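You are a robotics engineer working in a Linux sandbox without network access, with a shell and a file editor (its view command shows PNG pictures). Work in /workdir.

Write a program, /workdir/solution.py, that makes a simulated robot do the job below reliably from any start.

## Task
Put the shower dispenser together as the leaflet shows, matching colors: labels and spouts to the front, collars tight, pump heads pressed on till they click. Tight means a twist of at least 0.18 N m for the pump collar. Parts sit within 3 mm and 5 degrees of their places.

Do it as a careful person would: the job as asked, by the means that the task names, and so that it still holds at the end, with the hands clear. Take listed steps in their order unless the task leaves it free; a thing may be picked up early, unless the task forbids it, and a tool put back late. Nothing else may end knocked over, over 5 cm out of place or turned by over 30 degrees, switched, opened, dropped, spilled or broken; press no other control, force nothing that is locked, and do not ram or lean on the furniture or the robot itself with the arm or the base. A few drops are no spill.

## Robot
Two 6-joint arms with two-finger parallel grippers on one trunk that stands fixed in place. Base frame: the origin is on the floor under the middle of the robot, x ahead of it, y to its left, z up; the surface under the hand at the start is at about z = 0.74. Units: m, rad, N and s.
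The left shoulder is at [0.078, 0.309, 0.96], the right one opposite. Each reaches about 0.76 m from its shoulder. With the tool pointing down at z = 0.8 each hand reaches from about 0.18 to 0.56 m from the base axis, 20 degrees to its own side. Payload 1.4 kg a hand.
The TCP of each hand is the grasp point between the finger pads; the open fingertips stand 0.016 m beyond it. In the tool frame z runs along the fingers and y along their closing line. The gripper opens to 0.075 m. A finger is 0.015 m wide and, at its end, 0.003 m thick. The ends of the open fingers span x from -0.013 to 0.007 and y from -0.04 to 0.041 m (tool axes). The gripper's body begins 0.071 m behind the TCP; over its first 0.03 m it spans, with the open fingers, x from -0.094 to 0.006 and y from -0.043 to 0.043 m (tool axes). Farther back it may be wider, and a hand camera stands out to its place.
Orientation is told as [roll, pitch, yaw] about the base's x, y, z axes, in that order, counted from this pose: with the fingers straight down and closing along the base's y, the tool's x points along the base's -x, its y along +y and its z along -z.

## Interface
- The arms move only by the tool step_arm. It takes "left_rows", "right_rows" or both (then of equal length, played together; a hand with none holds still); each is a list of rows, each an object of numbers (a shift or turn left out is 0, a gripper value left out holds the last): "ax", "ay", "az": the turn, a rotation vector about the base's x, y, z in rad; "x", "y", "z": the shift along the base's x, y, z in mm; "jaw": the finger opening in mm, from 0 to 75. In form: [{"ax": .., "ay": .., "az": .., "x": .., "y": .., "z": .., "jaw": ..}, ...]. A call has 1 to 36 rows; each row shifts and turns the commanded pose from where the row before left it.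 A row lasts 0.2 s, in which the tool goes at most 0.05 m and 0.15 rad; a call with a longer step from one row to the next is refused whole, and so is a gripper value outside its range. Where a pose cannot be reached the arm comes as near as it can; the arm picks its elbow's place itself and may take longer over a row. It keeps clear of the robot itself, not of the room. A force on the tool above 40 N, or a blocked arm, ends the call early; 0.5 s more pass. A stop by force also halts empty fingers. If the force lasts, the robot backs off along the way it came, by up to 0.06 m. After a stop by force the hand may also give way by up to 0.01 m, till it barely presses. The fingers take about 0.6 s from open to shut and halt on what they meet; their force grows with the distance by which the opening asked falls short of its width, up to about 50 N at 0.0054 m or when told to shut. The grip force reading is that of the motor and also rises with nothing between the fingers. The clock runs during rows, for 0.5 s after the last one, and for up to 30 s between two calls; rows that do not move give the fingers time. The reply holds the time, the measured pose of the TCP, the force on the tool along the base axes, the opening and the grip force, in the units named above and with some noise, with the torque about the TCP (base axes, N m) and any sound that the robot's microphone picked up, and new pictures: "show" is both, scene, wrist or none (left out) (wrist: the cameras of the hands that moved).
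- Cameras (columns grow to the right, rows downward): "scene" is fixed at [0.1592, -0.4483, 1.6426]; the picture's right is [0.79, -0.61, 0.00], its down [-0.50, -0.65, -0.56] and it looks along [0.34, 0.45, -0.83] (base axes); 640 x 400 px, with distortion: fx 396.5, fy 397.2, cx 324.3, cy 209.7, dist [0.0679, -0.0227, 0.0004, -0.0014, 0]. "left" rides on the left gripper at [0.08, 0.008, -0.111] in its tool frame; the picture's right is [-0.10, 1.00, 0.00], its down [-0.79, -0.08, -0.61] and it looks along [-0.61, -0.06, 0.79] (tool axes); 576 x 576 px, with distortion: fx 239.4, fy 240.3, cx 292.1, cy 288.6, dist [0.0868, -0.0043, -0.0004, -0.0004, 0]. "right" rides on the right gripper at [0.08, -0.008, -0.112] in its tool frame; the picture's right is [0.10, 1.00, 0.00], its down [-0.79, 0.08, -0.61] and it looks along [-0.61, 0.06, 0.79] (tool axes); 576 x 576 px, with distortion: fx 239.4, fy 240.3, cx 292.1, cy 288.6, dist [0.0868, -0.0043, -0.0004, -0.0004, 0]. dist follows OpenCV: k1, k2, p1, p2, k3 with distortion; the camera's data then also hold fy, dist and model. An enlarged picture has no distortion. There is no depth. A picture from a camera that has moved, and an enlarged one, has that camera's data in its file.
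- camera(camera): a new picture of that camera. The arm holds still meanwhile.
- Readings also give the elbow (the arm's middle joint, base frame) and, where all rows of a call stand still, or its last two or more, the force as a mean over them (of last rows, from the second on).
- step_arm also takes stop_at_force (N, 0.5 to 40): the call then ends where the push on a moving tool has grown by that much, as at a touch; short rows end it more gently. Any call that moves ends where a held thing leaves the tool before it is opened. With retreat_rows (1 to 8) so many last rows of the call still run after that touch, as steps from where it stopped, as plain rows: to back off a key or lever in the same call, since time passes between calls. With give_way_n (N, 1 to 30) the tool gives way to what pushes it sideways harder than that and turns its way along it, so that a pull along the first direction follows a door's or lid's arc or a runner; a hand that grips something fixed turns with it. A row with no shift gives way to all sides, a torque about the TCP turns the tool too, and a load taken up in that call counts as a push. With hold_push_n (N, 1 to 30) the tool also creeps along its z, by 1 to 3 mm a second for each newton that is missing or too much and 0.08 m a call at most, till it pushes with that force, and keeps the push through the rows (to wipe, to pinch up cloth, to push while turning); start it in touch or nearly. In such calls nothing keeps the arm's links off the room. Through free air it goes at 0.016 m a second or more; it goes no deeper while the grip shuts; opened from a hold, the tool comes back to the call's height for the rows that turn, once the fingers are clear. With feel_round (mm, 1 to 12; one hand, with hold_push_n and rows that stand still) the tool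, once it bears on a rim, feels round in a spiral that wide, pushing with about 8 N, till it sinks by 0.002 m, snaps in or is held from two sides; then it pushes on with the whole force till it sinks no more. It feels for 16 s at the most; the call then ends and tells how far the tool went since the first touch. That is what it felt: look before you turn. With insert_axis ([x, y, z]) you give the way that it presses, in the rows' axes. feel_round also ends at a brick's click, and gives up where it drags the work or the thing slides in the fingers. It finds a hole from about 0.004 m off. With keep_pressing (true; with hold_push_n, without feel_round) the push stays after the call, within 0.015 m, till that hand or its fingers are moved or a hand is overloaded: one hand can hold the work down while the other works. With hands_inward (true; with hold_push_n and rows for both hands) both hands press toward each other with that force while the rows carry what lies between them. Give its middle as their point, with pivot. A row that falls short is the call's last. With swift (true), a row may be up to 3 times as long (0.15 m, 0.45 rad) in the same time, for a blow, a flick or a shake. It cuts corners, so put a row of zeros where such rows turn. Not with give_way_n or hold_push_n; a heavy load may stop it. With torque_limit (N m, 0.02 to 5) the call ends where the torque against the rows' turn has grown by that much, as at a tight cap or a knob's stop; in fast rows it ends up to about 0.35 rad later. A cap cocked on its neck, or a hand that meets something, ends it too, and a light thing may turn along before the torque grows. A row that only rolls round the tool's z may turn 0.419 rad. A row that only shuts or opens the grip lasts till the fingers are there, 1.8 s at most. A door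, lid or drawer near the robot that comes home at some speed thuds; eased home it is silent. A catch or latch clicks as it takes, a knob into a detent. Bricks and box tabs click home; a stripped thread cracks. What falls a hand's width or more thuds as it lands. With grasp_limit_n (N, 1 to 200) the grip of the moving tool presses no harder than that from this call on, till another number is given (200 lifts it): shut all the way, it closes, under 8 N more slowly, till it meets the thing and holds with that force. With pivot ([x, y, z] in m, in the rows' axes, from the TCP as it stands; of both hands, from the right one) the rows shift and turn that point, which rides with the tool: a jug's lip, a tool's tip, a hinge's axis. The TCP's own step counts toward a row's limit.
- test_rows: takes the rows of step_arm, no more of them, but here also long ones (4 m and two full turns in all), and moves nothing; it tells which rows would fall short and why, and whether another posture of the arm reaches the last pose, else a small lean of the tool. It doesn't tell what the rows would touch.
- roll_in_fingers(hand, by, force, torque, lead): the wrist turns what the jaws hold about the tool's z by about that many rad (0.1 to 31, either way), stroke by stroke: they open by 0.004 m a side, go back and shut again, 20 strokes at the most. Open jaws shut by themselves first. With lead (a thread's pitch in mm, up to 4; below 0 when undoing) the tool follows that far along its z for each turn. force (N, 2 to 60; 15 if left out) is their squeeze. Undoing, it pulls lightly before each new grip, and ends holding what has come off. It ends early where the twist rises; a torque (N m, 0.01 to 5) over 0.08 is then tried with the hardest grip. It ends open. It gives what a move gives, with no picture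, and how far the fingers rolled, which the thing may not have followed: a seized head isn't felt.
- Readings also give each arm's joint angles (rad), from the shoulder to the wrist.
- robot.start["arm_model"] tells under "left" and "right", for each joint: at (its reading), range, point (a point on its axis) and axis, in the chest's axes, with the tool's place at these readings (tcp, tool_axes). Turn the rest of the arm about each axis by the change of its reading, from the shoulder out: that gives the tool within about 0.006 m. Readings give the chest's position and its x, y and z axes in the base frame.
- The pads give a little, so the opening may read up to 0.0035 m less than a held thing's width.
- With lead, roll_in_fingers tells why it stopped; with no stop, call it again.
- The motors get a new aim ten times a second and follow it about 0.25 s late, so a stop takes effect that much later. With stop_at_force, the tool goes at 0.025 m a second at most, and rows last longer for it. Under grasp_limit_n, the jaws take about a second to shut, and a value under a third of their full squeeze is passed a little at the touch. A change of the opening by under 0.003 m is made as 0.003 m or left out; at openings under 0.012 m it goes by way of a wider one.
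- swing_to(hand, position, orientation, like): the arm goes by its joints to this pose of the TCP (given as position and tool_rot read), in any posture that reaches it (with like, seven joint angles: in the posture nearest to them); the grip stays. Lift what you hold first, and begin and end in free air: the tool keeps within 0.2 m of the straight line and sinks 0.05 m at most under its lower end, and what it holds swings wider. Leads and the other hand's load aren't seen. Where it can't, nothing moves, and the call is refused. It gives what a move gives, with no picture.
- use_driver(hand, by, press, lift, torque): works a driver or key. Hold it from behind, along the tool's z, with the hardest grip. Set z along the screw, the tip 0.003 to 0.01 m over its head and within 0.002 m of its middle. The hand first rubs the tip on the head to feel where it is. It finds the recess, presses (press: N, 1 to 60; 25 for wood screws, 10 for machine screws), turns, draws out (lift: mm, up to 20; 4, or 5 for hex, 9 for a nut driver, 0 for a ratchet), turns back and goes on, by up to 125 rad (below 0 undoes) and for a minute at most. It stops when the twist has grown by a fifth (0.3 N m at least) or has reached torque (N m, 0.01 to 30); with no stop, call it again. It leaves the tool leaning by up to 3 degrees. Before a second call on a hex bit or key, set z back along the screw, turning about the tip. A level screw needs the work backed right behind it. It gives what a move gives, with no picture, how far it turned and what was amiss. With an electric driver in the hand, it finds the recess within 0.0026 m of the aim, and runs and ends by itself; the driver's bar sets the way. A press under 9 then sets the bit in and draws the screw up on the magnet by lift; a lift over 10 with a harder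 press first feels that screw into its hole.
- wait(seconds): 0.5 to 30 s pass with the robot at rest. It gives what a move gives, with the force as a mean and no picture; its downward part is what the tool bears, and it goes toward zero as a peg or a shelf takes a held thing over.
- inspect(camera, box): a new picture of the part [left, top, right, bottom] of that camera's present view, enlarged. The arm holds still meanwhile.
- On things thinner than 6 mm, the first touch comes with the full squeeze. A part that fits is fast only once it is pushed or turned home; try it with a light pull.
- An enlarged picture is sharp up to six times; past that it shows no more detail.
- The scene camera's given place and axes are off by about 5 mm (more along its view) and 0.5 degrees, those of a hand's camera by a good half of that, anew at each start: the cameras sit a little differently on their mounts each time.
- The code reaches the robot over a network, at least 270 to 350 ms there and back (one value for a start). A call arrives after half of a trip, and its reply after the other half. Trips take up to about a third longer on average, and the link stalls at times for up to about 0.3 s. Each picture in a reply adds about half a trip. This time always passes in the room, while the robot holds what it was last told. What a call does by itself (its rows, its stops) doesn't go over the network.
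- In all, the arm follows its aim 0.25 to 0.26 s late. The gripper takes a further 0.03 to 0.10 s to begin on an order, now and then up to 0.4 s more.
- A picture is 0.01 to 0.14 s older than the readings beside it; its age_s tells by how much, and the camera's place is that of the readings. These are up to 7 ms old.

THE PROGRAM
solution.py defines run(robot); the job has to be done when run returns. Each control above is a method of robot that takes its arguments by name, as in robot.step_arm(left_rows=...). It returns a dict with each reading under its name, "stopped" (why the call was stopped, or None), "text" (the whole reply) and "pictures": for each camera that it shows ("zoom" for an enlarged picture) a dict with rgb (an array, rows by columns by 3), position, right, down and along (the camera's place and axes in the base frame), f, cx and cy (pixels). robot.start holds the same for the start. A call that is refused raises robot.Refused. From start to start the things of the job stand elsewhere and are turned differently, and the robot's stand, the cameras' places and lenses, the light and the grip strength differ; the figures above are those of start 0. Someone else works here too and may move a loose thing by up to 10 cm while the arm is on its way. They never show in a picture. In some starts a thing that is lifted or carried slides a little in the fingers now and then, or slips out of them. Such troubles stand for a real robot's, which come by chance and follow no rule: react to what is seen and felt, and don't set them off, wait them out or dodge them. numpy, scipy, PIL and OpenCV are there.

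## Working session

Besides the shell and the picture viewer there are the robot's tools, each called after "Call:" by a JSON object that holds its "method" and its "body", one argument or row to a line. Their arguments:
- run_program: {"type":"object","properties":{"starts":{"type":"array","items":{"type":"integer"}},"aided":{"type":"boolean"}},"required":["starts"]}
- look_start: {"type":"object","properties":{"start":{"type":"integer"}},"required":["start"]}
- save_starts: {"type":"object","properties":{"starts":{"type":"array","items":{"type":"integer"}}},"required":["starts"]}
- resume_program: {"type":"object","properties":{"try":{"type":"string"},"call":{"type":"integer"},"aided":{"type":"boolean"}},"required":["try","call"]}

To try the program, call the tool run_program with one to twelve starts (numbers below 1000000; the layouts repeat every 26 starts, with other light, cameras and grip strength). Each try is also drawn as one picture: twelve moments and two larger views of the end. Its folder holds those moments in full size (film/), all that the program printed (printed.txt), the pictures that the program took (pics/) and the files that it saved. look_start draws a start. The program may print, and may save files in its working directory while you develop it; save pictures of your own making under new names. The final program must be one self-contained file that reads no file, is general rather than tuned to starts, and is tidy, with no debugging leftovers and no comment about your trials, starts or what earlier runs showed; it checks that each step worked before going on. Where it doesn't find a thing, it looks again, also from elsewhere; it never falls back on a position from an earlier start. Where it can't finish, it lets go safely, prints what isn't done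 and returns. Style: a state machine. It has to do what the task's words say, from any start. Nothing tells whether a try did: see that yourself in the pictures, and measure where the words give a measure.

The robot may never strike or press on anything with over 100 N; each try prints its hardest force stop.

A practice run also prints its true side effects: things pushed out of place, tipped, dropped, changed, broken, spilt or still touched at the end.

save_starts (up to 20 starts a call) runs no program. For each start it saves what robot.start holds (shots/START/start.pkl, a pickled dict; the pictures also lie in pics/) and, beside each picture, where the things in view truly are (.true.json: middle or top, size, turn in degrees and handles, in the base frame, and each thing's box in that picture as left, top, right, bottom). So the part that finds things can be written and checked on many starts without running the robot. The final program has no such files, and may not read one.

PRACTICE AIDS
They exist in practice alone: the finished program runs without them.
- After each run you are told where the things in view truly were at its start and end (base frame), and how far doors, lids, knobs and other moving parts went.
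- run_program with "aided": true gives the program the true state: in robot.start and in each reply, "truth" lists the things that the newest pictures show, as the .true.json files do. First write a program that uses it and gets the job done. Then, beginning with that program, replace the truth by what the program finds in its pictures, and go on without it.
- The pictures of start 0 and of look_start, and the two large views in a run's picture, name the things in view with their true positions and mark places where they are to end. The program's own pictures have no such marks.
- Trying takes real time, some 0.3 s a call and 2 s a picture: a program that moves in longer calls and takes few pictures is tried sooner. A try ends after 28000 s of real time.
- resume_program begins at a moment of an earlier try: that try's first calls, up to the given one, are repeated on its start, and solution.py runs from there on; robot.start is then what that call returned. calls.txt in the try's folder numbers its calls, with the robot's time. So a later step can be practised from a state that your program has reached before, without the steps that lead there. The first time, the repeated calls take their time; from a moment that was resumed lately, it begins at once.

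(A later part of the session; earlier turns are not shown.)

```bash
cd /workdir; cat src/a_geometry.py src/b_shapes.py src/f_parts.py
```

```text
"""Puts the shower dispenser together.

The readings of the arms are some degrees off and their joints stick, so the program keeps one joint estimate of
the arms' errors and of all parts. Every picture corrects it by matching the parts' outlines. A state machine takes
the parts through the leaflet's steps and checks each of them before it goes on.

Units are m, rad and N; shapes are given in mm. A pose is a 4 x 4 matrix, a twist is (shift, turn).
"""
from dataclasses import dataclass, field
from functools import lru_cache
from itertools import permutations

import cv2
import numpy as np
from scipy.spatial.transform import Rotation

MM = 1e-3
DEG = np.pi / 180
X, Y, Z = 0, 1, 2
TABLE, MAT = 0.740, 0.748


# ------------------------------------------------------------------------------------------------- rigid motions

def shift(x=0.0, y=0.0, z=0.0):
    """Translations; arrays give a stack of them."""
    T = np.tile(np.eye(4), np.broadcast(x, y, z).shape + (1, 1))
    T[..., X, 3], T[..., Y, 3], T[..., Z, 3] = x, y, z
    return T


def turn(axis, angle):
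    """Rotations about a coordinate axis; an array gives a stack of them."""
    T = np.tile(np.eye(4), np.shape(angle) + (1, 1))
    a, b = (axis + 1) % 3, (axis + 2) % 3
    T[..., a, a] = T[..., b, b] = np.cos(angle)
    T[..., b, a], T[..., a, b] = np.sin(angle), -np.sin(angle)
    return T


def pose(R, p):
    T = shift(*p)
    T[:3, :3] = R
    return T


def inverse(T):
    return np.linalg.inv(T)


def apply(T, points):
    return points @ np.swapaxes(T[..., :3, :3], -1, -2) + T[..., None, :3, 3]


def skew(v):
    return np.cross(np.eye(3), np.asarray(v)[..., None, :])


def rotvec(T):
    return Rotation.from_matrix(T[..., :3, :3]).as_rotvec()


def sweep(w):
    """Maps a twist's linear part to the shift that it gives while it turns by w."""
    a, W = max(np.linalg.norm(w), 1e-4), skew(w)
    return np.eye(3) + (1 - np.cos(a)) / a ** 2 * W + (a - np.sin(a)) / a ** 3 * W @ W


def motion(twist):
    return pose(Rotation.from_rotvec(twist[3:]).as_matrix(), sweep(twist[3:]) @ twist[:3])


def twist_of(T):
    w = rotvec(T)
    return np.r_[np.linalg.solve(sweep(w), T[:3, 3]), w]


def adjoint(T):
    R = T[:3, :3]
    return np.block([[R, skew(T[:3, 3]) @ R], [np.zeros((3, 3)), R]])


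def length(v):
    return np.linalg.norm(v, axis=-1)


def unit(v):
    return v / (length(v)[..., None] + 1e-30)


def ramp(value, zero, one):
    return np.clip((value - zero) / (one - zero), 0, 1)


def spread(shifts, turns):
    """Standard deviations of a twist, from mm and degrees."""
    return np.r_[np.ones(3) * shifts * MM, np.ones(3) * turns * DEG]


# ---------------------------------------------------------------------------------------------------- kinematics

SIDES = {'left': 1.0, 'right': -1.0}
DOWN = turn(Y, np.pi)
UPPER_ARM, FOREARM, WRIST = 0.264, np.array([0.245, 0.0, 0.06]), 0.074
TCP = np.array([0.044, 0.0, 0.1663])
ELBOW_BEND = np.arctan2(FOREARM[Z], FOREARM[X])
AXES = (Z, Y, Y, Y, X, Z)
LINKS = (np.eye(4), shift(x=0.02), shift(z=UPPER_ARM) @ turn(Y, -np.pi / 2), shift(*FOREARM) @ turn(Y, -np.pi / 2),
         shift(z=-WRIST), np.eye(4))
LOWEST = np.array([-1.9, -1.536, ELBOW_BEND + 0.2, -1.536, -1.536, -2.059])
HIGHEST = np.array([1.9, 2.059, 2.8, 1.536, 1.536, 2.059])


def chain(base, q):
    """The frames of the six joints and of the tool, for joint angles of shape (..., 6)."""
    frames = [base]
    for k, (link, axis) in enumerate(zip(LINKS, AXES)):
        frames.append(frames[-1] @ link @ turn(axis, q[..., k]))
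    return np.stack(frames[1:] + [frames[-1] @ DOWN @ shift(*TCP)], -3)


def joint_twists(frames):
    """The twist that each joint gives the tool, as the columns of a matrix."""
    axes = frames[np.arange(6), :3, AXES]
    return np.c_[np.cross(frames[:6, :3, 3], axes), axes].T


def joints_for(base, tool):
    """Joint angles for tool poses. Out of reach the elbow's angle goes on falling, beyond its limit."""
    T = inverse(base) @ tool
    wrist = T[..., :3, 3] - T[..., :3, :3] @ TCP
    yaw = np.arctan2(wrist[..., Y], wrist[..., X])
    M = turn(Z, -yaw) @ T @ DOWN
    pitch = np.arctan2(M[..., X, Z], M[..., Z, Z])
    out = np.hypot(wrist[..., X], wrist[..., Y]) - LINKS[1][X, 3] + WRIST * np.sin(pitch)
    up = wrist[..., Z] + WRIST * np.cos(pitch)
    fore = length(FOREARM)
    cosine = (out ** 2 + up ** 2 - UPPER_ARM ** 2 - fore ** 2) / (2 * UPPER_ARM * fore)
    bend = np.arccos(np.clip(cosine, -1, 1)) - np.maximum(cosine - 1, 0)
    shoulder = np.arctan2(out, up) - np.arctan2(fore * np.sin(bend), UPPER_ARM + fore * np.cos(bend))
    elbow = bend + ELBOW_BEND
    return np.stack([yaw, shoulder, elbow, pitch + np.pi - shoulder - elbow, -np.arcsin(np.clip(M[..., Y, Z], -1, 1)),
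                     np.arctan2(M[..., Y, X], M[..., Y, Y])], -1)


def leaning(heading, lean):
    """The tool's orientation with a level closing line, leaning from straight down towards the heading."""
    return turn(Z, heading) @ turn(Y, -np.asarray(lean)) @ DOWN


# -------------------------------------------------------------------------------------------------------- shapes

def ring(x0, x1, y0, y1, z, r=0.0, steps=4):
    """The counter-clockwise outline of a level rectangle with corners of radius r."""
    a = np.linspace(0, np.pi / 2, steps if r else 1) + np.arange(4)[:, None] * np.pi / 2
    x = np.array([[x1 - r], [x0 + r], [x0 + r], [x1 - r]]) + r * np.cos(a)
    y = np.array([[y1 - r], [y1 - r], [y0 + r], [y0 + r]]) + r * np.sin(a)
    return np.c_[x.ravel(), y.ravel(), np.full(a.size, z)]


def centred(x, y, z, r=0.0):
    return ring(-x, x, -y, y, z, r)


def lathe(*profile, y=0.0, steps=28):
    a = np.arange(steps) * 2 * np.pi / steps
    return [np.c_[max(r, 0.01) * np.cos(a), y + max(r, 0.01) * np.sin(a), np.full(steps, z)] for r, z in profile]


def closed(*rings):
    first, last = (0.999 * r.mean(0) + 0.001 * r for r in (rings[0], rings[-1]))
    return [first, *rings, last]


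def block(x0, x1, y0, y1, z0, z1, r=0.0):
    return closed(ring(x0, x1, y0, y1, z0, r), ring(x0, x1, y0, y1, z1, r))


class Shape:
    """A surface made of lofts, each a list of equally long rings. Solids give edges and take up room, details
    give only edges, and fillers only hide what is behind them."""

    def __init__(self, solids, details=(), fillers=()):
        ends, normals, triangles = [], [], []
        for k, loft in enumerate([*solids, *details, *fillers]):
            V = np.array(loft, float) * MM
            W = np.roll(V, -1, 1)
            N = unit(np.cross(W[1:] - V[:-1], V[1:] - W[:-1]))
            triangles += [np.stack([V[:-1], W[:-1], W[1:]], 2), np.stack([V[:-1], W[1:], V[1:]], 2)]
            if k < len(solids) + len(details):
                ends += [np.stack([V[1:-1], W[1:-1]], 2), np.stack([V[:-1], V[1:]], 2)]
                normals += [np.stack([N[:-1], N[1:]], 2), np.stack([np.roll(N, 1, 1), N], 2)]
        self.ends = np.vstack([e.reshape(-1, 2, 3) for e in ends])
        self.normals = np.vstack([n.reshape(-1, 2, 3) for n in normals])
        self.sharp = (self.normals[:, 0] * self.normals[:, 1]).sum(1) < 0.5
        t = np.vstack([t.reshape(-1, 3, 3) for t in triangles])
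        self.triangles = t[length(np.cross(t[:, 1] - t[:, 0], t[:, 2] - t[:, 0])) > 2e-7]
        self.pieces = [np.vstack(loft) * MM for loft in solids]
        low, high = (np.array([f(piece, 0) for piece in self.pieces]) for f in (np.min, np.max))
        self.middles, self.halves = (low + high) / 2, (high - low) / 2
        diagonal = np.array([np.abs(p - m)[:, :2].sum(1).max() for p, m in zip(self.pieces, self.middles)])
        self.corners = np.minimum((self.halves[:, :2].sum(1) - diagonal) / (2 - 2 ** 0.5), self.halves[:, :2].min(1))
        self.centre = (low.min(0) + high.max(0)) / 2
        self.radius = length(np.vstack(self.pieces) - self.centre).max()
        grids = [np.meshgrid(*[np.linspace(a, b, int((b - a) / 0.03) + 2) for a, b in zip(*box)])
                 for box in zip(low, high)]
        self.points = np.vstack([np.stack(g, -1).reshape(-1, 3) for g in grids])

    def distance(self, points):
        """How far points of the shape's frame are from its solids; negative inside."""
        d = np.abs(points[..., None, :] - self.middles) - self.halves
        x, y = d[..., X] + self.corners, d[..., Y] + self.corners
        side = np.hypot(np.maximum(x, 0), np.maximum(y, 0)) + np.minimum(np.maximum(x, y), 0) - self.corners
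        return (np.hypot(np.maximum(side, 0), np.maximum(d[..., Z], 0))
                + np.minimum(np.maximum(side, d[..., Z]), 0)).min(-1)


PITCH, SOCKET_X, FLOOR, BLOCK_TOP = 68.0, 25.5, 8.0, 36.0
SHOULDER, NECK_TOP, FLANGE, STEM_TOP = 106.3, 129.0, 108.0, 144.0
SOCKETS = (-PITCH, 0.0, PITCH)


def holder_shape():
    half, top = 26.7, BLOCK_TOP
    solids = [[centred(61.5, 106, 0, 4), centred(62.5, 107, 0, 4), centred(62.5, 107, FLOOR, 4)],
              [ring(-12.5, 61.5, -104, 104, FLOOR, 4), ring(-11.5, 62.5, -107, 107, FLOOR, 4),
               ring(-11.5, 62.5, -107, 107, top, 4), ring(-10.5, 61.5, -106, 106, top, 4)],
              block(-62.5, -55.2, -107, 107, FLOOR, 13), block(-55.2, -11.5, 97.3, 107, FLOOR, 13.7),
              block(-55.2, -11.5, -107, -97.3, FLOOR, 13.7)]
    sockets = [[ring(SOCKET_X - h, SOCKET_X + h, y - h, y + h, z, 2)
                for h, z in ((half + 1, top), (half, top), (half, FLOOR), (half - 1, FLOOR))] for y in SOCKETS]
    walls = [(-106, -PITCH - 27.2), (27.2 - PITCH, -27.2), (27.2, PITCH - 27.2), (PITCH + 27.2, 106)]
    fillers = [block(-61.5, 61.5, -106, 106, 0, FLOOR - 0.1), block(-10.5, SOCKET_X - 27.2, -106, 106, 1, top - 0.1),
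               block(SOCKET_X + 27.2, 61.5, -106, 106, 1, top - 0.1)]
    return Shape(solids, sockets, fillers + [block(-10.5, 61.5, a, b, 1, top - 0.1) for a, b in walls])


def bottle_shape():
    body = closed(*[centred(h, h, z, r) for h, z, r in ((24.5, 0, 3.3), (25.6, 0.4, 4), (26, 1.5, 4.3), (26, 103, 4.3),
                                                        (25.2, 105.3, 4), (23.5, SHOULDER, 3.3))])
    neck = lathe((12, SHOULDER), (12, 118), (12.4, 119.5), (12.4, 127), (11.4, NECK_TOP), (8.4, NECK_TOP), (8.4, 107))
    return Shape([body, neck])


def pump_shape():
    return Shape([lathe((0, 0), (1.3, 0), (2.5, 2.5), (2.5, 68), steps=12),
                  lathe((2.5, 68), (7.1, 78), (7.1, FLANGE)),
                  lathe((7.1, FLANGE), (11.5, FLANGE), (11.5, 111), (7, 111)),
                  lathe((7, 111), (7, 125), (6, 126), (4, 126)),
                  lathe((4, 126), (4, 142.8), (3, STEM_TOP), (0, STEM_TOP), steps=20)])


def head_shape():
    body = lathe((0, 0), (11, 0), (11, 12), (12.5, 13.5), (12.5, 21.5), (12.05, 22.55), (11, 23), (0, 23))
    spout = closed(*[ring(-4, 4, 15.5, 22.5, x, 1.5)[:, [2, 0, 1]] for x in (-45.5, -11)])
    return Shape([body, spout])


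def trough_shape():
    return Shape([closed(centred(18.5, 93.5, 0, 4), centred(18.8, 93.8, 13.5, 4), centred(20.5, 95.5, 13.5, 5),
                         centred(20.5, 95.5, 15, 5), centred(18.5, 93.5, 15, 4), centred(18, 93, 2, 3.5))])


def yoke_shape():
    plate = [centred(21, 99, 0), centred(22, 100, 0), centred(22, 100, 6), centred(21, 99, 6)]
    holes = [lathe((14.6, 6), (13.6, 6), (13.6, 0), (14.6, 0), y=y) for y in SOCKETS]
    bars = [(-99.5, -PITCH - 14), (14 - PITCH, -14), (14, PITCH - 14), (PITCH + 14, 99.5)]
    fillers = [block(-21.5, 21.5, a, b, 0.1, 5.9) for a, b in bars]
    return Shape([plate], holes, fillers + [block(a, a + 7.5, -99.5, 99.5, 0.1, 5.9) for a in (-21.5, 14)])


def rack_shape():
    return Shape([block(-20, 20, -90, 90, 111, 119), block(-20, 20, 80, 90, 0, 111), block(-20, 20, -90, -80, 0, 111)])


def collar_shape():
    return Shape([lathe((12.6, 15), (12.6, 0), (15.5, 0), (15.5, 18), (7.5, 18), (7.5, 15), (12.6, 15))])


@lru_cache(maxsize=64)
def hand_shape(jaw):
    """The fingers at an opening in mm, and the gripper's body, in the tool's frame."""
    h = jaw / 2
    cuts = ((-60, -90, 6.5, 3, 33), (-30, -46.8, 6.5, 2.3, 15.8), (-9.9, -27.6, 6.5, 0.7, 7.7), (13, -8, 8.7, 0, 1.9),
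            (16, -3.2, 6.2, 0, 2))
    shape = Shape([closed(*[ring(a, b, h + inner, h + outer, z) for z, a, b, inner, outer in cuts]),
                   closed(*[ring(a, b, -h - outer, -h - inner, z) for z, a, b, inner, outer in cuts])],
                  fillers=[block(-94, 8, -38 - h, 38 + h, -100, -57), block(-75, -13, -31, 31, -200, -100)])
    shape.sharp[:] = False
    return shape


FINGER_BALLS = np.array([(x, y, z, r) for xs, y, z, r in (
    ((3.5, -2), 1, 13.5, 2.5), ((3.5, -5, -12), 2, 4, 3), ((2.5, -10, -22), 4, -8, 4), ((0, -16, -32), 7, -22, 6.5),
    ((-3, -25, -48), 11, -38, 10), ((-9, -33, -56, -78), 17, -58, 16)) for x in xs]) * MM
BODY_BALLS = np.array([(x, y, -82, 17) for x in (-9, -44, -79) for y in (-28, 0, 28)] + [
    (-44, 0, -110, 33), (-44, 0, -140, 33), (-44, 0, -166, 45), (20, 2, -118, 7), (55, 5, -120, 7),
    (88, 8.5, -122.5, 17)]) * MM
TIPS, FINGERS = 16, 2 * len(FINGER_BALLS)


def hand_balls(jaw, side):
    """Balls (x, y, z, radius) that fill a hand, from the fingertips back."""
    finger = FINGER_BALLS + [0, jaw / 2, 0, 0]
    return np.vstack([np.stack([finger, finger * [1, -1, 1, 1]], 1).reshape(-1, 4), BODY_BALLS * [1, side, 1, 1]])


# ----------------------------------------------------------------------------------------------------- the parts

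PAD = 6 * MM
ALL_ROUND = np.arange(0, 360, 10)


def grips(point, headings, leans, width, merit=0.0):
    """Tool poses in a part's frame that have the pads at a point, the widths they close on, and their merits."""
    heading, lean = (a.ravel() * DEG for a in np.meshgrid(headings, leans))
    tools = shift(*np.array(point) * MM) @ leaning(heading, lean) @ shift(z=-PAD)
    return tools, np.full(len(tools), width * MM), np.full(len(tools), merit)


@dataclass
class Rest:
    """A way to lie on the table: the pose at yaw 0, the yaws to try in a search and how well the pose then holds."""
    pose: np.ndarray
    yaws: np.ndarray
    sigma: np.ndarray


def standing(yaws=(0,), height=0.0, sigma=(0.4, 0.25)):
    return Rest(shift(z=height * MM), np.array(yaws) * DEG, spread([60, 60, sigma[0]], [sigma[1], sigma[1], 8]))


def lying(height, tilt=90, sigma=(6, 6)):
    return Rest(shift(z=height * MM) @ turn(Y, tilt * DEG), np.arange(0, 360, 15) * DEG,
                spread([60, 60, sigma[0]], [sigma[1], sigma[1], 8]))


@dataclass(eq=False)
class Kind:
    """A kind of part."""
    shape: Shape
    size: float                     # of the spot that it makes in a picture
    support: float                  # the share of its outline that a picture has to show
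    rests: list                     # the ways in which it may lie, upright first
    holds: list = field(default_factory=list)       # sets of grips, the best first
    yaws: tuple = (0,)              # at which it may be put in its place
    heights: tuple = (0,)           # over its place, in mm, at which it is lined up on the way down
    tolerance: float = 1.0          # how well it has to be lined up, in mm
    lift: float = 0.05              # how far it is lifted straight up

    def __post_init__(self):
        self.entry = self.heights[0] * MM
        if self.holds:
            self.grips, self.widths, self.merits = (np.concatenate(column) for column in zip(*self.holds))
            self.usual = np.nonzero((self.merits == 0) & (self.grips[:, Z, Z] < -0.6))[0][::3]


UPRIGHT, ANY_LEAN = np.arange(-12, 80, 6), np.arange(-135, 180, 7.5)
SQUARE, FULL_TURN = (0, 90, 180, 270), range(0, 360, 20)
HOLDER = Kind(holder_shape(), 0.12, 0.42, [standing(range(-40, 41, 8), sigma=(0.2, 0.05))])
RACK = Kind(rack_shape(), 0.07, 0.38, [standing(range(-24, 25, 8), sigma=(0.2, 0.05))])
TROUGH = Kind(trough_shape(), 0.06, 0.3, [standing(range(0, 180, 6))],
              [grips((x, 0, 18.5), (90, 270), UPRIGHT, 2) for x in (-19.5, 19.5)], (0, 180), (34, 10), 0.9)
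BOTTLE = Kind(bottle_shape(), 0.07, 0.4, [standing(range(0, 90, 10), sigma=(4, 3)), lying(26, sigma=(6, 5)),
                                          lying(14, 72)],
              [grips((0, 0, 123), ALL_ROUND, ANY_LEAN, 24)]
              + [grips((0, 0, z), SQUARE, ANY_LEAN, 52, -0.7) for z in (30, 55, 85)], (0,), (35,), 0.8)
YOKE = Kind(yoke_shape(), 0.06, 0.42, [standing(range(0, 180, 6), 12, (3, 0.4))],
            [grips((0, 0, 9), (90, 270), UPRIGHT, 44)], (0, 180), (29,), 0.8)
PUMP = Kind(pump_shape(), 0.025, 0.25, [lying(2.5, 85, (3, 2))],
            [grips((0, 0, 126), ALL_ROUND, UPRIGHT, 14), grips((0, 0, 93), ALL_ROUND, ANY_LEAN, 14, -3)],
            FULL_TURN, (116, 42), 1.2, 0.125)
COLLAR = Kind(collar_shape(), 0.03, 0.24, [standing()], [grips((0, 0, 15), ALL_ROUND, UPRIGHT, 31)], FULL_TURN,
              (54, 18), 0.8)
HEAD = Kind(head_shape(), 0.028, 0.42, [standing(range(0, 360, 15))],
            [grips((0, 0, 19), [h for h in ALL_ROUND if abs(np.cos(h * DEG)) > 0.6], UPRIGHT, 25)], (0,), (16,), 0.6)


class Thing(Frame):
    def __init__(self, belief, name, kind, tint):
        super().__init__(belief, Room, np.eye(4), spread(1, 1))
        self.name, self.kind, self.shape, self.tint = name, kind, kind.shape, tint
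        self.known = False
        self.label = np.zeros(4)

    @property
    def points(self):
        return apply(self.pose, self.shape.points)

    @property
    def centre(self):
        return apply(self.pose, self.shape.centre[None])[0]

    @property
    def tilt(self):
        return np.arccos(np.clip(self.pose[Z, Z], -1, 1))
```

```bash
cd /workdir; cat src/c_vision.py src/d_belief.py src/e_arm.py
```

```text
# -------------------------------------------------------------------------------------------------------- vision

HUES = {'teal': (172, 20, 0.20, 0.34), 'purple': (275, 24, 0.18, 0.32), 'orange': (23, 10, 0.45, 0.62),
        'wood': (32, 15, 0.24, 0.38)}
COLOURS = ('teal', 'purple', 'orange')


def sample(image, uv):
    places = uv.reshape(len(uv), -1, 2).astype(np.float32)
    values = cv2.remap(image, places, None, cv2.INTER_LINEAR, borderMode=cv2.BORDER_REPLICATE)
    return values.reshape(uv.shape[:-1] + image.shape[2:])


class Lens:
    def __init__(self, raw):
        self.f = np.array([raw['f'], raw.get('fy') or raw['f']], float)
        self.c = np.array([raw['cx'], raw['cy']], float) - 0.5
        self.dist = None if raw.get('dist') is None else np.array(raw['dist'], float)
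        self.size = np.array(raw['rgb'].shape[1::-1])

    def project(self, points):
        xy = points[..., :2] / np.maximum(points[..., 2:], 1e-3)
        if self.dist is not None:
            k1, k2, p1, p2, k3 = self.dist
            x, y = xy[..., 0], xy[..., 1]
            r2 = np.minimum(x * x + y * y, 3.0)
            xy = xy * (1 + r2 * (k1 + r2 * (k2 + r2 * k3)))[..., None] + np.stack(
                [2 * p1 * x * y + p2 * (r2 + 2 * x * x), p1 * (r2 + 2 * y * y) + 2 * p2 * x * y], -1)
        return xy * self.f + self.c

    def inside(self, uv, border=0):
        return ((uv >= border) & (uv <= self.size - 1 - border)).all(-1)


class Picture(Lens):
    def __init__(self, raw, camera):
        super().__init__(raw)
        self.camera = camera
        u, _, vt = np.linalg.svd(np.c_[raw['right'], raw['down'], raw['along']])
        self.read = pose(u @ vt, raw['position'])
        self.rgb = cv2.GaussianBlur(raw['rgb'].astype(np.float32), (0, 0), 0.7)
        self.hsv = cv2.cvtColor(cv2.GaussianBlur(self.rgb, (0, 0), 0.8), cv2.COLOR_RGB2HSV)
        self.maps = {}

    def likeness(self, tint):
        """How well each pixel goes with a tint, from 0 to 1."""
        if tint not in self.maps:
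            hue, saturation, value = cv2.split(self.hsv)
            if tint in HUES:
                middle, width, pale, full = HUES[tint]
                like = ramp(np.abs(hue - middle), width + 6, width) * ramp(saturation, pale, full) * ramp(value, 8, 20)
            else:
                like = ramp(saturation * value / (value + 25), 0.4, 0.25)
                like *= ramp(value, 190, 130) if tint == 'black' else ramp(value, 25, 55)
            self.maps[tint] = like.astype(np.float32)
        return self.maps[tint]

    def contrast(self, tint):
        """A map in which a thing of this tint stands higher than what is round it."""
        if tint in HUES:
            return self.likeness(tint)
        light = np.log(self.rgb + 10)
        if tint == 'black':
            return self.likeness(tint) - light.mean(2)
        return self.likeness(tint) + light.mean(2) + 2 * np.clip(light[..., 0] - light[..., 2], -0.3, 0.25)


def hidden(points, triangles):
    """Which points lie behind any of the triangles, all in the camera's frame."""
    out = np.zeros(len(points), bool)
    if not len(points):
        return out
    flat, seen = triangles[..., :2] / np.maximum(triangles[..., 2:], 1e-3), points[:, :2] / points[:, 2:]
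    depth = triangles[..., Z]
    overlap = ((flat.max(1) >= seen.min(0)) & (flat.min(1) <= seen.max(0))).all(1)
    t = triangles[(depth.max(1) > 0.005) & (depth.min(1) < points[:, Z].max()) & (overlap | (depth.min(1) < 0.005))]
    normals = np.cross(t[:, 1] - t[:, 0], t[:, 2] - t[:, 0])
    level = (normals * t[:, 0]).sum(1)
    t, normals, level = t[level < 0], normals[level < 0], level[level < 0]
    sides = np.cross(t, np.roll(t, -1, 1))
    i, j = np.nonzero((points @ sides[:, 0].T <= 0) & (points @ sides[:, 1].T <= 0) & (points @ sides[:, 2].T <= 0))
    share = level[j] / np.minimum((points[i] * normals[j]).sum(1), -1e-20)
    out[i[(1 - share) * length(points[i]) > 0.0008]] = True
    return out


def outline(picture, shape, T, blockers, most=330):
    """Points of the shape's frame along its visible edges, the edges' outward normals in the picture, and which of
    the points lie on its silhouette. T is the shape's pose in the camera's frame."""
    A, B = apply(T, shape.ends[:, 0]), apply(T, shape.ends[:, 1])
    N = shape.normals @ T[:3, :3].T
    facing = (N * (A + B)[:, None]).sum(2) < 0
    rim = facing[:, 0] != facing[:, 1]
    edge = np.nonzero((rim | (shape.sharp & facing[:, 0])) & (np.minimum(A[:, Z], B[:, Z]) > 0.02))[0]
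    span = length(picture.project(B[edge]) - picture.project(A[edge])) + 1e-9
    total = np.r_[0, np.cumsum(span)]
    places = np.arange(1.0, total[-1], max(2.5, total[-1] / 4000))
    k = np.searchsorted(total, places) - 1
    edge, t = edge[k], (places - total[k]) / span[k]
    t = (t * A[edge, Z] / (t * A[edge, Z] + (1 - t) * B[edge, Z]))[:, None]
    P = A[edge] + (B[edge] - A[edge]) * t
    keep = np.nonzero(picture.inside(picture.project(P), 4))[0]
    keep = keep[::1 + len(keep) // (2 * most)]
    keep = keep[~hidden(P[keep], np.vstack([apply(T, shape.triangles), blockers]))]
    edge, P = edge[keep], P[keep]
    uv = picture.project(P)
    normal = unit(picture.project(P + (B[edge] - A[edge]) * 1e-3) - uv)[:, ::-1] * [1, -1]
    normal *= np.where(((picture.project(P + 1e-4 * N[edge].sum(1)) - uv) * normal).sum(1) < 0, -1, 1)[:, None]
    return apply(inverse(T), P), normal, rim[edge]


def edges_near(picture, tint, uv, normal, rim, reach):
    """For each point, the offsets along its normal of the edges that could be the thing's, and their worth."""
    steps = np.arange(-reach - 3, reach + 4)
    along = normal[:, ::-1] * [-1, 1]
    grid = (uv[:, None, None] + normal[:, None, None] * steps[:, None, None]
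            + along[:, None, None] * np.array([-2.0, -1.0, 0.0, 1.0, 2.0])[:, None])
    patch = sample(picture.rgb, grid)
    colour = patch.mean(2)
    slope = length(colour[:, 2:] - colour[:, :-2])
    before, here, after = slope[:, 1:-3], slope[:, 2:-2], slope[:, 3:-1]
    log = np.log(patch + 10)
    across = ((log[:, 4:-2] - log[:, 2:-4]).mean(2) ** 2).sum(2) / 4
    skewed = ((log[:, 3:-3, 3:] - log[:, 3:-3, :2]).mean(2) ** 2).sum(2) / 9
    worth = ((here >= before) & (here > after)) * across / (across + 3 * skewed + 0.035 ** 2)
    like = sample(picture.likeness(tint), grid[:, :, 2])
    inner, outer = like[:, :-6], like[:, 6:]
    if tint in HUES:
        worth *= np.where(rim[:, None], 0.1 + inner * (0.9 - 0.25 * outer), 0.1 + 0.7 * np.maximum(inner, outer))
    else:
        worth *= 0.25 + 0.75 * inner
    if tint == 'black':
        worth *= np.where(rim[:, None] & (colour[:, 5:-1] < colour[:, 1:-5]).all(2), 0.4, 1.0)
    offsets = steps[3:-3] + np.clip(0.5 * (before - after) / np.minimum(before - 2 * here + after, -1e-9), -0.5, 0.5)
    best = np.argsort(-worth, 1)[:, :6 if reach > 8 else 3]
    return np.take_along_axis(offsets, best, 1), np.take_along_axis(worth, best, 1)


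@dataclass
class Match:
    """What a picture says of a pose T: the cost of a twist d from it is d' info d / 2 - pull' d. Support is the share
    of the outline that was found."""
    T: np.ndarray
    info: np.ndarray = None
    pull: np.ndarray = None
    support: float = 0.0
    points: int = 0


def register(picture, shape, tint, T, cov, blockers):
    """Matches a shape's edges to the picture, from many guesses drawn round T with the covariance cov."""
    root = np.linalg.cholesky(cov + 1e-12 * np.eye(6))
    random = np.random.default_rng(0)
    z, scatter = np.zeros(6), np.eye(6)
    for guesses in (70, 12, 1):
        here = T @ motion(root @ z)
        points, normal, rim = outline(picture, shape, here, blockers)
        if len(points) < 12:
            return Match(T)
        P = apply(here, points)
        uv = picture.project(P)
        gain = np.stack([((picture.project(P + 1e-5 * a) - uv) * normal).sum(1) for a in here[:3, :3].T], 1) / 1e-5
        J = np.c_[gain, np.cross(points, gain)]
        A = J @ root
        doubt = np.percentile(np.sqrt(((A @ scatter) * A).sum(1)), 80)
        blur = picture.f[0] / np.median(P[:, Z]) * 0.2 * MM
        fine = max(0.9, blur)
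        offsets, worth = edges_near(picture, tint, uv, normal, rim, int(min(2.8 * doubt + 2 * fine + 1, 70)))
        offsets += (A @ z)[:, None]
        share = min(1.0, 25 / len(points))
        trials = z + random.standard_normal((guesses, 6)) @ np.linalg.cholesky(scatter).T
        trials[0] = z
        for width in np.geomspace(max(fine, 0.45 * doubt), fine, 7):
            near = worth * np.exp(-0.5 * ((offsets - (trials @ A.T)[..., None]) / width) ** 2)
            total = near.sum(2) + 1e-12
            target = (near * offsets).sum(2) / total
            weight = total / (total + 0.2) * share / (0.12 + blur ** 2 + 0.25 * (width - fine) ** 2)
            H = (A.T * weight[:, None]) @ A + np.eye(6)
            trials = np.linalg.solve(H, ((weight * target) @ A)[..., None])[..., 0]
        support = near.max(2).mean(1)
        k = np.argmax(support - 0.006 * (trials ** 2).sum(1))
        match = Match(here, (J.T * weight[k]) @ J, (weight[k] * (target[k] - A @ z)) @ J, support[k], len(points))
        z = trials[k]
        scatter = np.linalg.inv(np.eye(6) + (H[k] - np.eye(6)) * (0.004 if guesses > 12 else 0.1))
    return match


class Chart:
    """A picture as seen from above: how much it shows of a tint on level planes, and where it shows anything."""

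    def __init__(self, picture, tint, bodies, allowed):
        self.picture, self.allowed, self.eye = picture, allowed, picture.camera.pose[:3, 3]
        self.view = inverse(picture.camera.pose)
        free = np.ones(picture.rgb.shape[:2], np.uint8)
        for T, shape in bodies:
            for P in (apply(self.view @ T, piece) for piece in shape.pieces):
                if P[:, Z].min() > 0.02:
                    cv2.fillConvexPoly(free, cv2.convexHull(np.int32(np.clip(picture.project(P), -9999, 9999))), 0)
        self.maps = np.dstack([picture.contrast(tint), cv2.erode(free, np.ones((5, 5), np.uint8))]).astype(np.float32)

    def plane(self, xs, ys, height):
        places = np.stack([*np.meshgrid(xs, ys), np.full((len(ys), len(xs)), height)], -1)
        P = apply(self.view, places)
        uv = self.picture.project(P)
        values, free = cv2.split(sample(self.maps, uv))
        seen = free * (self.picture.inside(uv) & (P[..., Z] > 0.05) & self.allowed(places))
        return places, values * seen, seen

    def spots(self, middle, radius, height, size):
        """The places round a point, at a height, where there is a spot of about this size."""
        step = 0.004
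        steps = np.arange(-radius - size, radius + size, step)
        places, values, seen = self.plane(middle[X] + steps, middle[Y] + steps, height)
        narrow, wide = (cv2.GaussianBlur(values, (0, 0), s / step) / (cv2.GaussianBlur(seen, (0, 0), s / step) + 0.02)
                        for s in (0.3 * size, 0.9 * size))
        spot = (narrow - wide) * seen
        peak = (spot > 0.05) & (spot == cv2.dilate(spot, np.ones((7, 7), np.uint8)))
        peak &= length((places - middle)[..., :2]) < radius
        return places[peak][np.argsort(-spot[peak])[:5]]

    def overlay(self, shape, poses, play):
        """Slides the silhouettes of a shape at poses of one place by up to play metres. Gives for each how well it
        stands out where it does so best, and the pose that has it there."""
        centre = apply(poses, shape.centre[None]).mean((0, 1))
        rays = [apply(poses, piece) - self.eye for piece in shape.pieces]
        flat = [(self.eye - centre + r * (centre[Z] - self.eye[Z]) / np.minimum(r[..., Z:], -0.03))[..., :2] for r in rays]
        rim = min(0.25 * shape.radius, 0.008)
        half, cell = 40, (max(np.abs(f).max() for f in flat) + rim) / 40
        slack = int(play / cell)
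        steps = np.arange(-half - slack, half + slack + 1) * cell
        _, values, seen = self.plane(centre[X] + steps, centre[Y] + steps, centre[Z])
        band = cv2.getStructuringElement(cv2.MORPH_ELLIPSE, (2 * max(1, round(rim / cell)) + 1,) * 2)
        found = []
        for k, T in enumerate(poses):
            mask = np.zeros((2 * half + 1,) * 2, np.float32)
            for corners in flat:
                cv2.fillConvexPoly(mask, cv2.convexHull(np.int32((corners[k] / cell + half) * 16)), 1, shift=4)
            inner, inner_seen, outer, outer_seen = (cv2.matchTemplate(image, part / max(part.sum(), 1), cv2.TM_CCORR)
                                                    for part in (mask, cv2.dilate(mask, band) - mask)
                                                    for image in (values, seen))
            score = inner / (inner_seen + 1e-3) - outer / (outer_seen + 1e-3)
            _, best, _, place = cv2.minMaxLoc(score * ramp(inner_seen, 0.25, 1) ** 0.4 * ramp(outer_seen, 0.2, 0.5))
            found.append((best, shift(*(np.array(place) - slack) * cell) @ T))
        return found


# ------------------------------------------------------------------------------------------------- the estimate

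class Belief:
    """A Kalman filter over the small errors of everything that is estimated, six numbers for each."""

    def __init__(self):
        self.cov = np.zeros((0, 0))
        self.members = []

    def add(self, member, sigma):
        self.cov = np.pad(self.cov, (0, 6))
        self.cov[-6:, -6:] = np.diag(sigma ** 2)
        self.members.append(member)
        return slice(len(self.cov) - 6, len(self.cov))

    def relative(self, a, b):
        """The pose of frame b in frame a, and how the errors twist it."""
        return inverse(a.pose) @ b.pose, adjoint(inverse(b.pose)) @ (b.jacobian() - a.jacobian())

    def learn(self, a, b, T, info, pull=0.0):
        """Takes in a measurement of the pose of frame b in frame a."""
        x = np.zeros(len(self.cov))
        for _ in range(3):
            now, J = self.relative(a, b)
            gain = self.cov @ J.T @ np.linalg.inv(np.eye(6) + info @ J @ self.cov @ J.T)
            step = gain @ (pull - info @ (twist_of(inverse(T) @ now) - J @ x)) - x
            x += step
            for member in self.members:
                member.correct(step[member.slot])
        self.cov -= gain @ (info @ J @ self.cov)
        self.cov = (self.cov + self.cov.T) / 2


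class JointErrors:
    def __init__(self, belief, sigma):
        self.belief, self.sigma, self.value = belief, sigma, np.zeros(6)
        self.slot = belief.add(self, sigma)

    def correct(self, step):
        self.value += step

    def fade(self, kept):
        """Keeps only this share of what is known of each error."""
        cov = self.belief.cov
        self.value *= kept
        cov[self.slot] *= kept[:, None]
        cov[:, self.slot] *= kept
        cov[self.slot, self.slot] += np.diag(self.sigma ** 2 * (1 - kept ** 2))


class Room:
    """The frame that all others hang on."""
    pose = np.eye(4)

    @staticmethod
    def jacobian():
        return 0.0


class Frame:
    """An estimated pose that rides on a parent frame."""

    def __init__(self, belief, parent, local, sigma):
        self.belief, self.parent, self.local = belief, parent, local
        self.slot = belief.add(self, sigma)

    @property
    def pose(self):
        return self.parent.pose @ self.local

    def jacobian(self):
        J = np.zeros((6, len(self.belief.cov)))
        J[:, self.slot] = adjoint(self.pose)
        return J + self.parent.jacobian()

    def correct(self, step):
        self.local = self.local @ motion(step)

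    def cov_along(self, axes, sigma, about=(0, 0, 0)):
        """The covariance of a twist whose deviations are given along other axes, about a point of this frame."""
        A = adjoint(pose(self.pose[:3, :3].T @ axes[:3, :3], about))
        return (A * sigma ** 2) @ A.T

    def loosen(self, sigma, axes=Room.pose, about=(0, 0, 0)):
        self.belief.cov[self.slot, self.slot] += self.cov_along(axes, sigma, about)

    def restart(self, parent, T, sigma, about=(0, 0, 0)):
        """Forgets what was known, and takes the frame to be at the pose T."""
        self.parent, self.local = parent, inverse(parent.pose) @ T
        self.belief.cov[self.slot] = self.belief.cov[:, self.slot] = 0
        self.loosen(sigma, about=about)

    def hang_on(self, parent):
        """Lets the frame ride on another parent from now on, with all that is known of it."""
        self.local, J = self.belief.relative(parent, self)
        self.parent = parent
        cov = self.belief.cov
        cov[self.slot] = J @ cov
        cov[:, self.slot] = cov @ J.T

    def rename(self, change):
        """Turns the frame within its thing, by one of the thing's symmetries."""
        A, cov = adjoint(inverse(change)), self.belief.cov
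        self.local = self.local @ change
        cov[self.slot] = A @ cov[self.slot]
        cov[:, self.slot] = cov[:, self.slot] @ A.T


# ------------------------------------------------------------------------------------------------------ the arms

STIFFNESS = np.array([80.0, 80.0, 80.0, 10.0, 10.0, 10.0])
PLAY = np.array([0.17, 0.0, 0.0, 0.17, 0.17, 0.17]) * DEG
HAND_WEIGHT, HAND_CENTRE = np.array([0.0, 0.0, -8.0]), np.array([-0.035, 0.0, -0.11])
OPEN = 75 * MM


class Arm:
    """One arm. Its angles q are those of the links; the commands lead them by what friction takes."""

    def __init__(self, belief, name, start):
        self.name, self.side = name, SIDES[name]
        self.mount = shift(0.06, 0.3 * self.side, 0.96)
        self.base = Frame(belief, Room, self.mount, spread(8, 0.6))
        self.offset = JointErrors(belief, np.array([0.8, 0.8, 0.8, 2.6, 2.2, 2.6]) * DEG)
        self.wander = JointErrors(belief, np.array([0.08, 0.12, 0.1, 0.15, 0.15, 0.15]) * DEG)
        self.lead = np.array([[-0.47, -0.85, -0.85, -0.7, -0.65, -0.6], [0.47, 0.8, 0.5, 0.9, 0.75, 0.7]]) * DEG
        self.command = self.link = joints_for(self.mount, self.read_pose(start))
        self.jaw = self.width = start[name + '_gripper_width']
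        self.held, self.adrift = None, False
        self.lens = Lens(start['pictures'][name])
        self.eye = inverse(self.read_pose(start)) @ Picture(start['pictures'][name], None).read
        self.camera = Frame(belief, self, self.eye, spread(3.2, 0.25))
        self.solved = (None, None)

    def read_pose(self, reply):
        R = Rotation.from_euler('xyz', reply[self.name + '_tool_rot']).as_matrix()
        return pose(R, reply[self.name + '_position']) @ DOWN

    @property
    def errors(self):
        return self.offset.value + self.wander.value

    @property
    def q(self):
        return self.link + self.errors

    @property
    def frames(self):
        key = self.q.tobytes() + self.base.local.tobytes()
        if key != self.solved[0]:
            self.solved = key, chain(self.base.pose, self.q)
        return self.solved[1]

    @property
    def pose(self):
        return self.frames[-1]

    def jacobian(self):
        J = self.base.jacobian()
        J[:, self.offset.slot] = J[:, self.wander.slot] = joint_twists(self.frames)
        return J

    def joints(self, tools):
        return joints_for(self.base.pose, tools)

    def tools(self, q):
        return chain(self.base.pose, q)[..., -1, :, :]

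    def margin(self, q):
        """How far the joints are from their nearest limit, both as they are and as they are read."""
        slack = np.abs(self.offset.value) / 2
        middle = q - self.offset.value / 2
        return (np.minimum(middle - LOWEST, HIGHEST - middle) - slack).min(-1)

    def balls(self, q, jaw):
        """Balls that fill the hand and the forearm, for joint angles of shape (..., 6)."""
        frames = chain(self.base.pose, q)
        hand = hand_balls(jaw, self.side)
        elbow, wrist = frames[..., 2, None, :3, 3], frames[..., 3, None, :3, 3]
        forearm = wrist + (elbow - wrist) * np.array([[0.0], [0.25], [0.5], [0.75]])
        return np.concatenate([apply(frames[..., -1, :, :], hand[:, :3]), forearm], -2), np.r_[hand[:, 3], [0.05] * 4]

    def take_reading(self, tool, moved=False):
        """Works out where the links are from where the motors are, with the play between them."""
        read = joints_for(self.mount, tool)
        frames = chain(self.mount, read)
        weight = np.r_[HAND_WEIGHT, np.cross(apply(frames[-1], HAND_CENTRE[None])[0], HAND_WEIGHT)]
        load = weight @ joint_twists(frames) / STIFFNESS - (self.command - read)
        link = np.where(np.abs(load) > 0.1 * DEG, read + PLAY * np.sign(load),
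                        np.clip(self.link, read - PLAY, read + PLAY))
        gone = np.abs(link - self.link)
        self.wander.fade(np.exp(-gone.max() / 0.5 - np.minimum(gone / DEG, 0.15) - (0.02 if moved else 0.003)))
        self.link = link

    def commands(self, path):
        """The commands that take the links along a path of angles. A joint that is to go on keeps at least the lead
        at which it sticks now."""
        out, lead = [], self.command - self.link
        for step, q in zip(np.diff(path, axis=0), path[1:]):
            fresh = np.where(step > 0, self.lead[1], self.lead[0]) * (0.8 + 0.2 * ramp(np.abs(step), 0, DEG))
            stuck = (np.abs(step) < DEG) & (lead * fresh > fresh ** 2) & (np.abs(lead) < 2.5 * DEG)
            moving = np.where(stuck, lead, fresh)
            lead = np.where(np.abs(step) > 0.04 * DEG, moving, np.clip(lead, *(0.6 * self.lead)))
            out.append(q - self.errors + lead)
        return np.array(out)

    def give_under(self, force, point):
        """By how much the commands must lead for the tool to press with a force at a point."""
        return np.r_[force, np.cross(point, force)] @ joint_twists(self.frames) / STIFFNESS

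    def learn_friction(self, path):
        """After a free move: notes by how much the joints that went far stay behind their commands."""
        last = path[-1] - path[max(len(path) - 4, 0)]
        steady = (np.abs(last) > 0.8 * DEG) & (last * (path[-1] - path[-2]) > 0)
        for j in np.nonzero(steady)[0]:
            row = int(last[j] > 0)
            self.lead[row, j] += 0.2 * np.clip(self.command[j] - self.link[j] - self.lead[row, j], -DEG, DEG)
```

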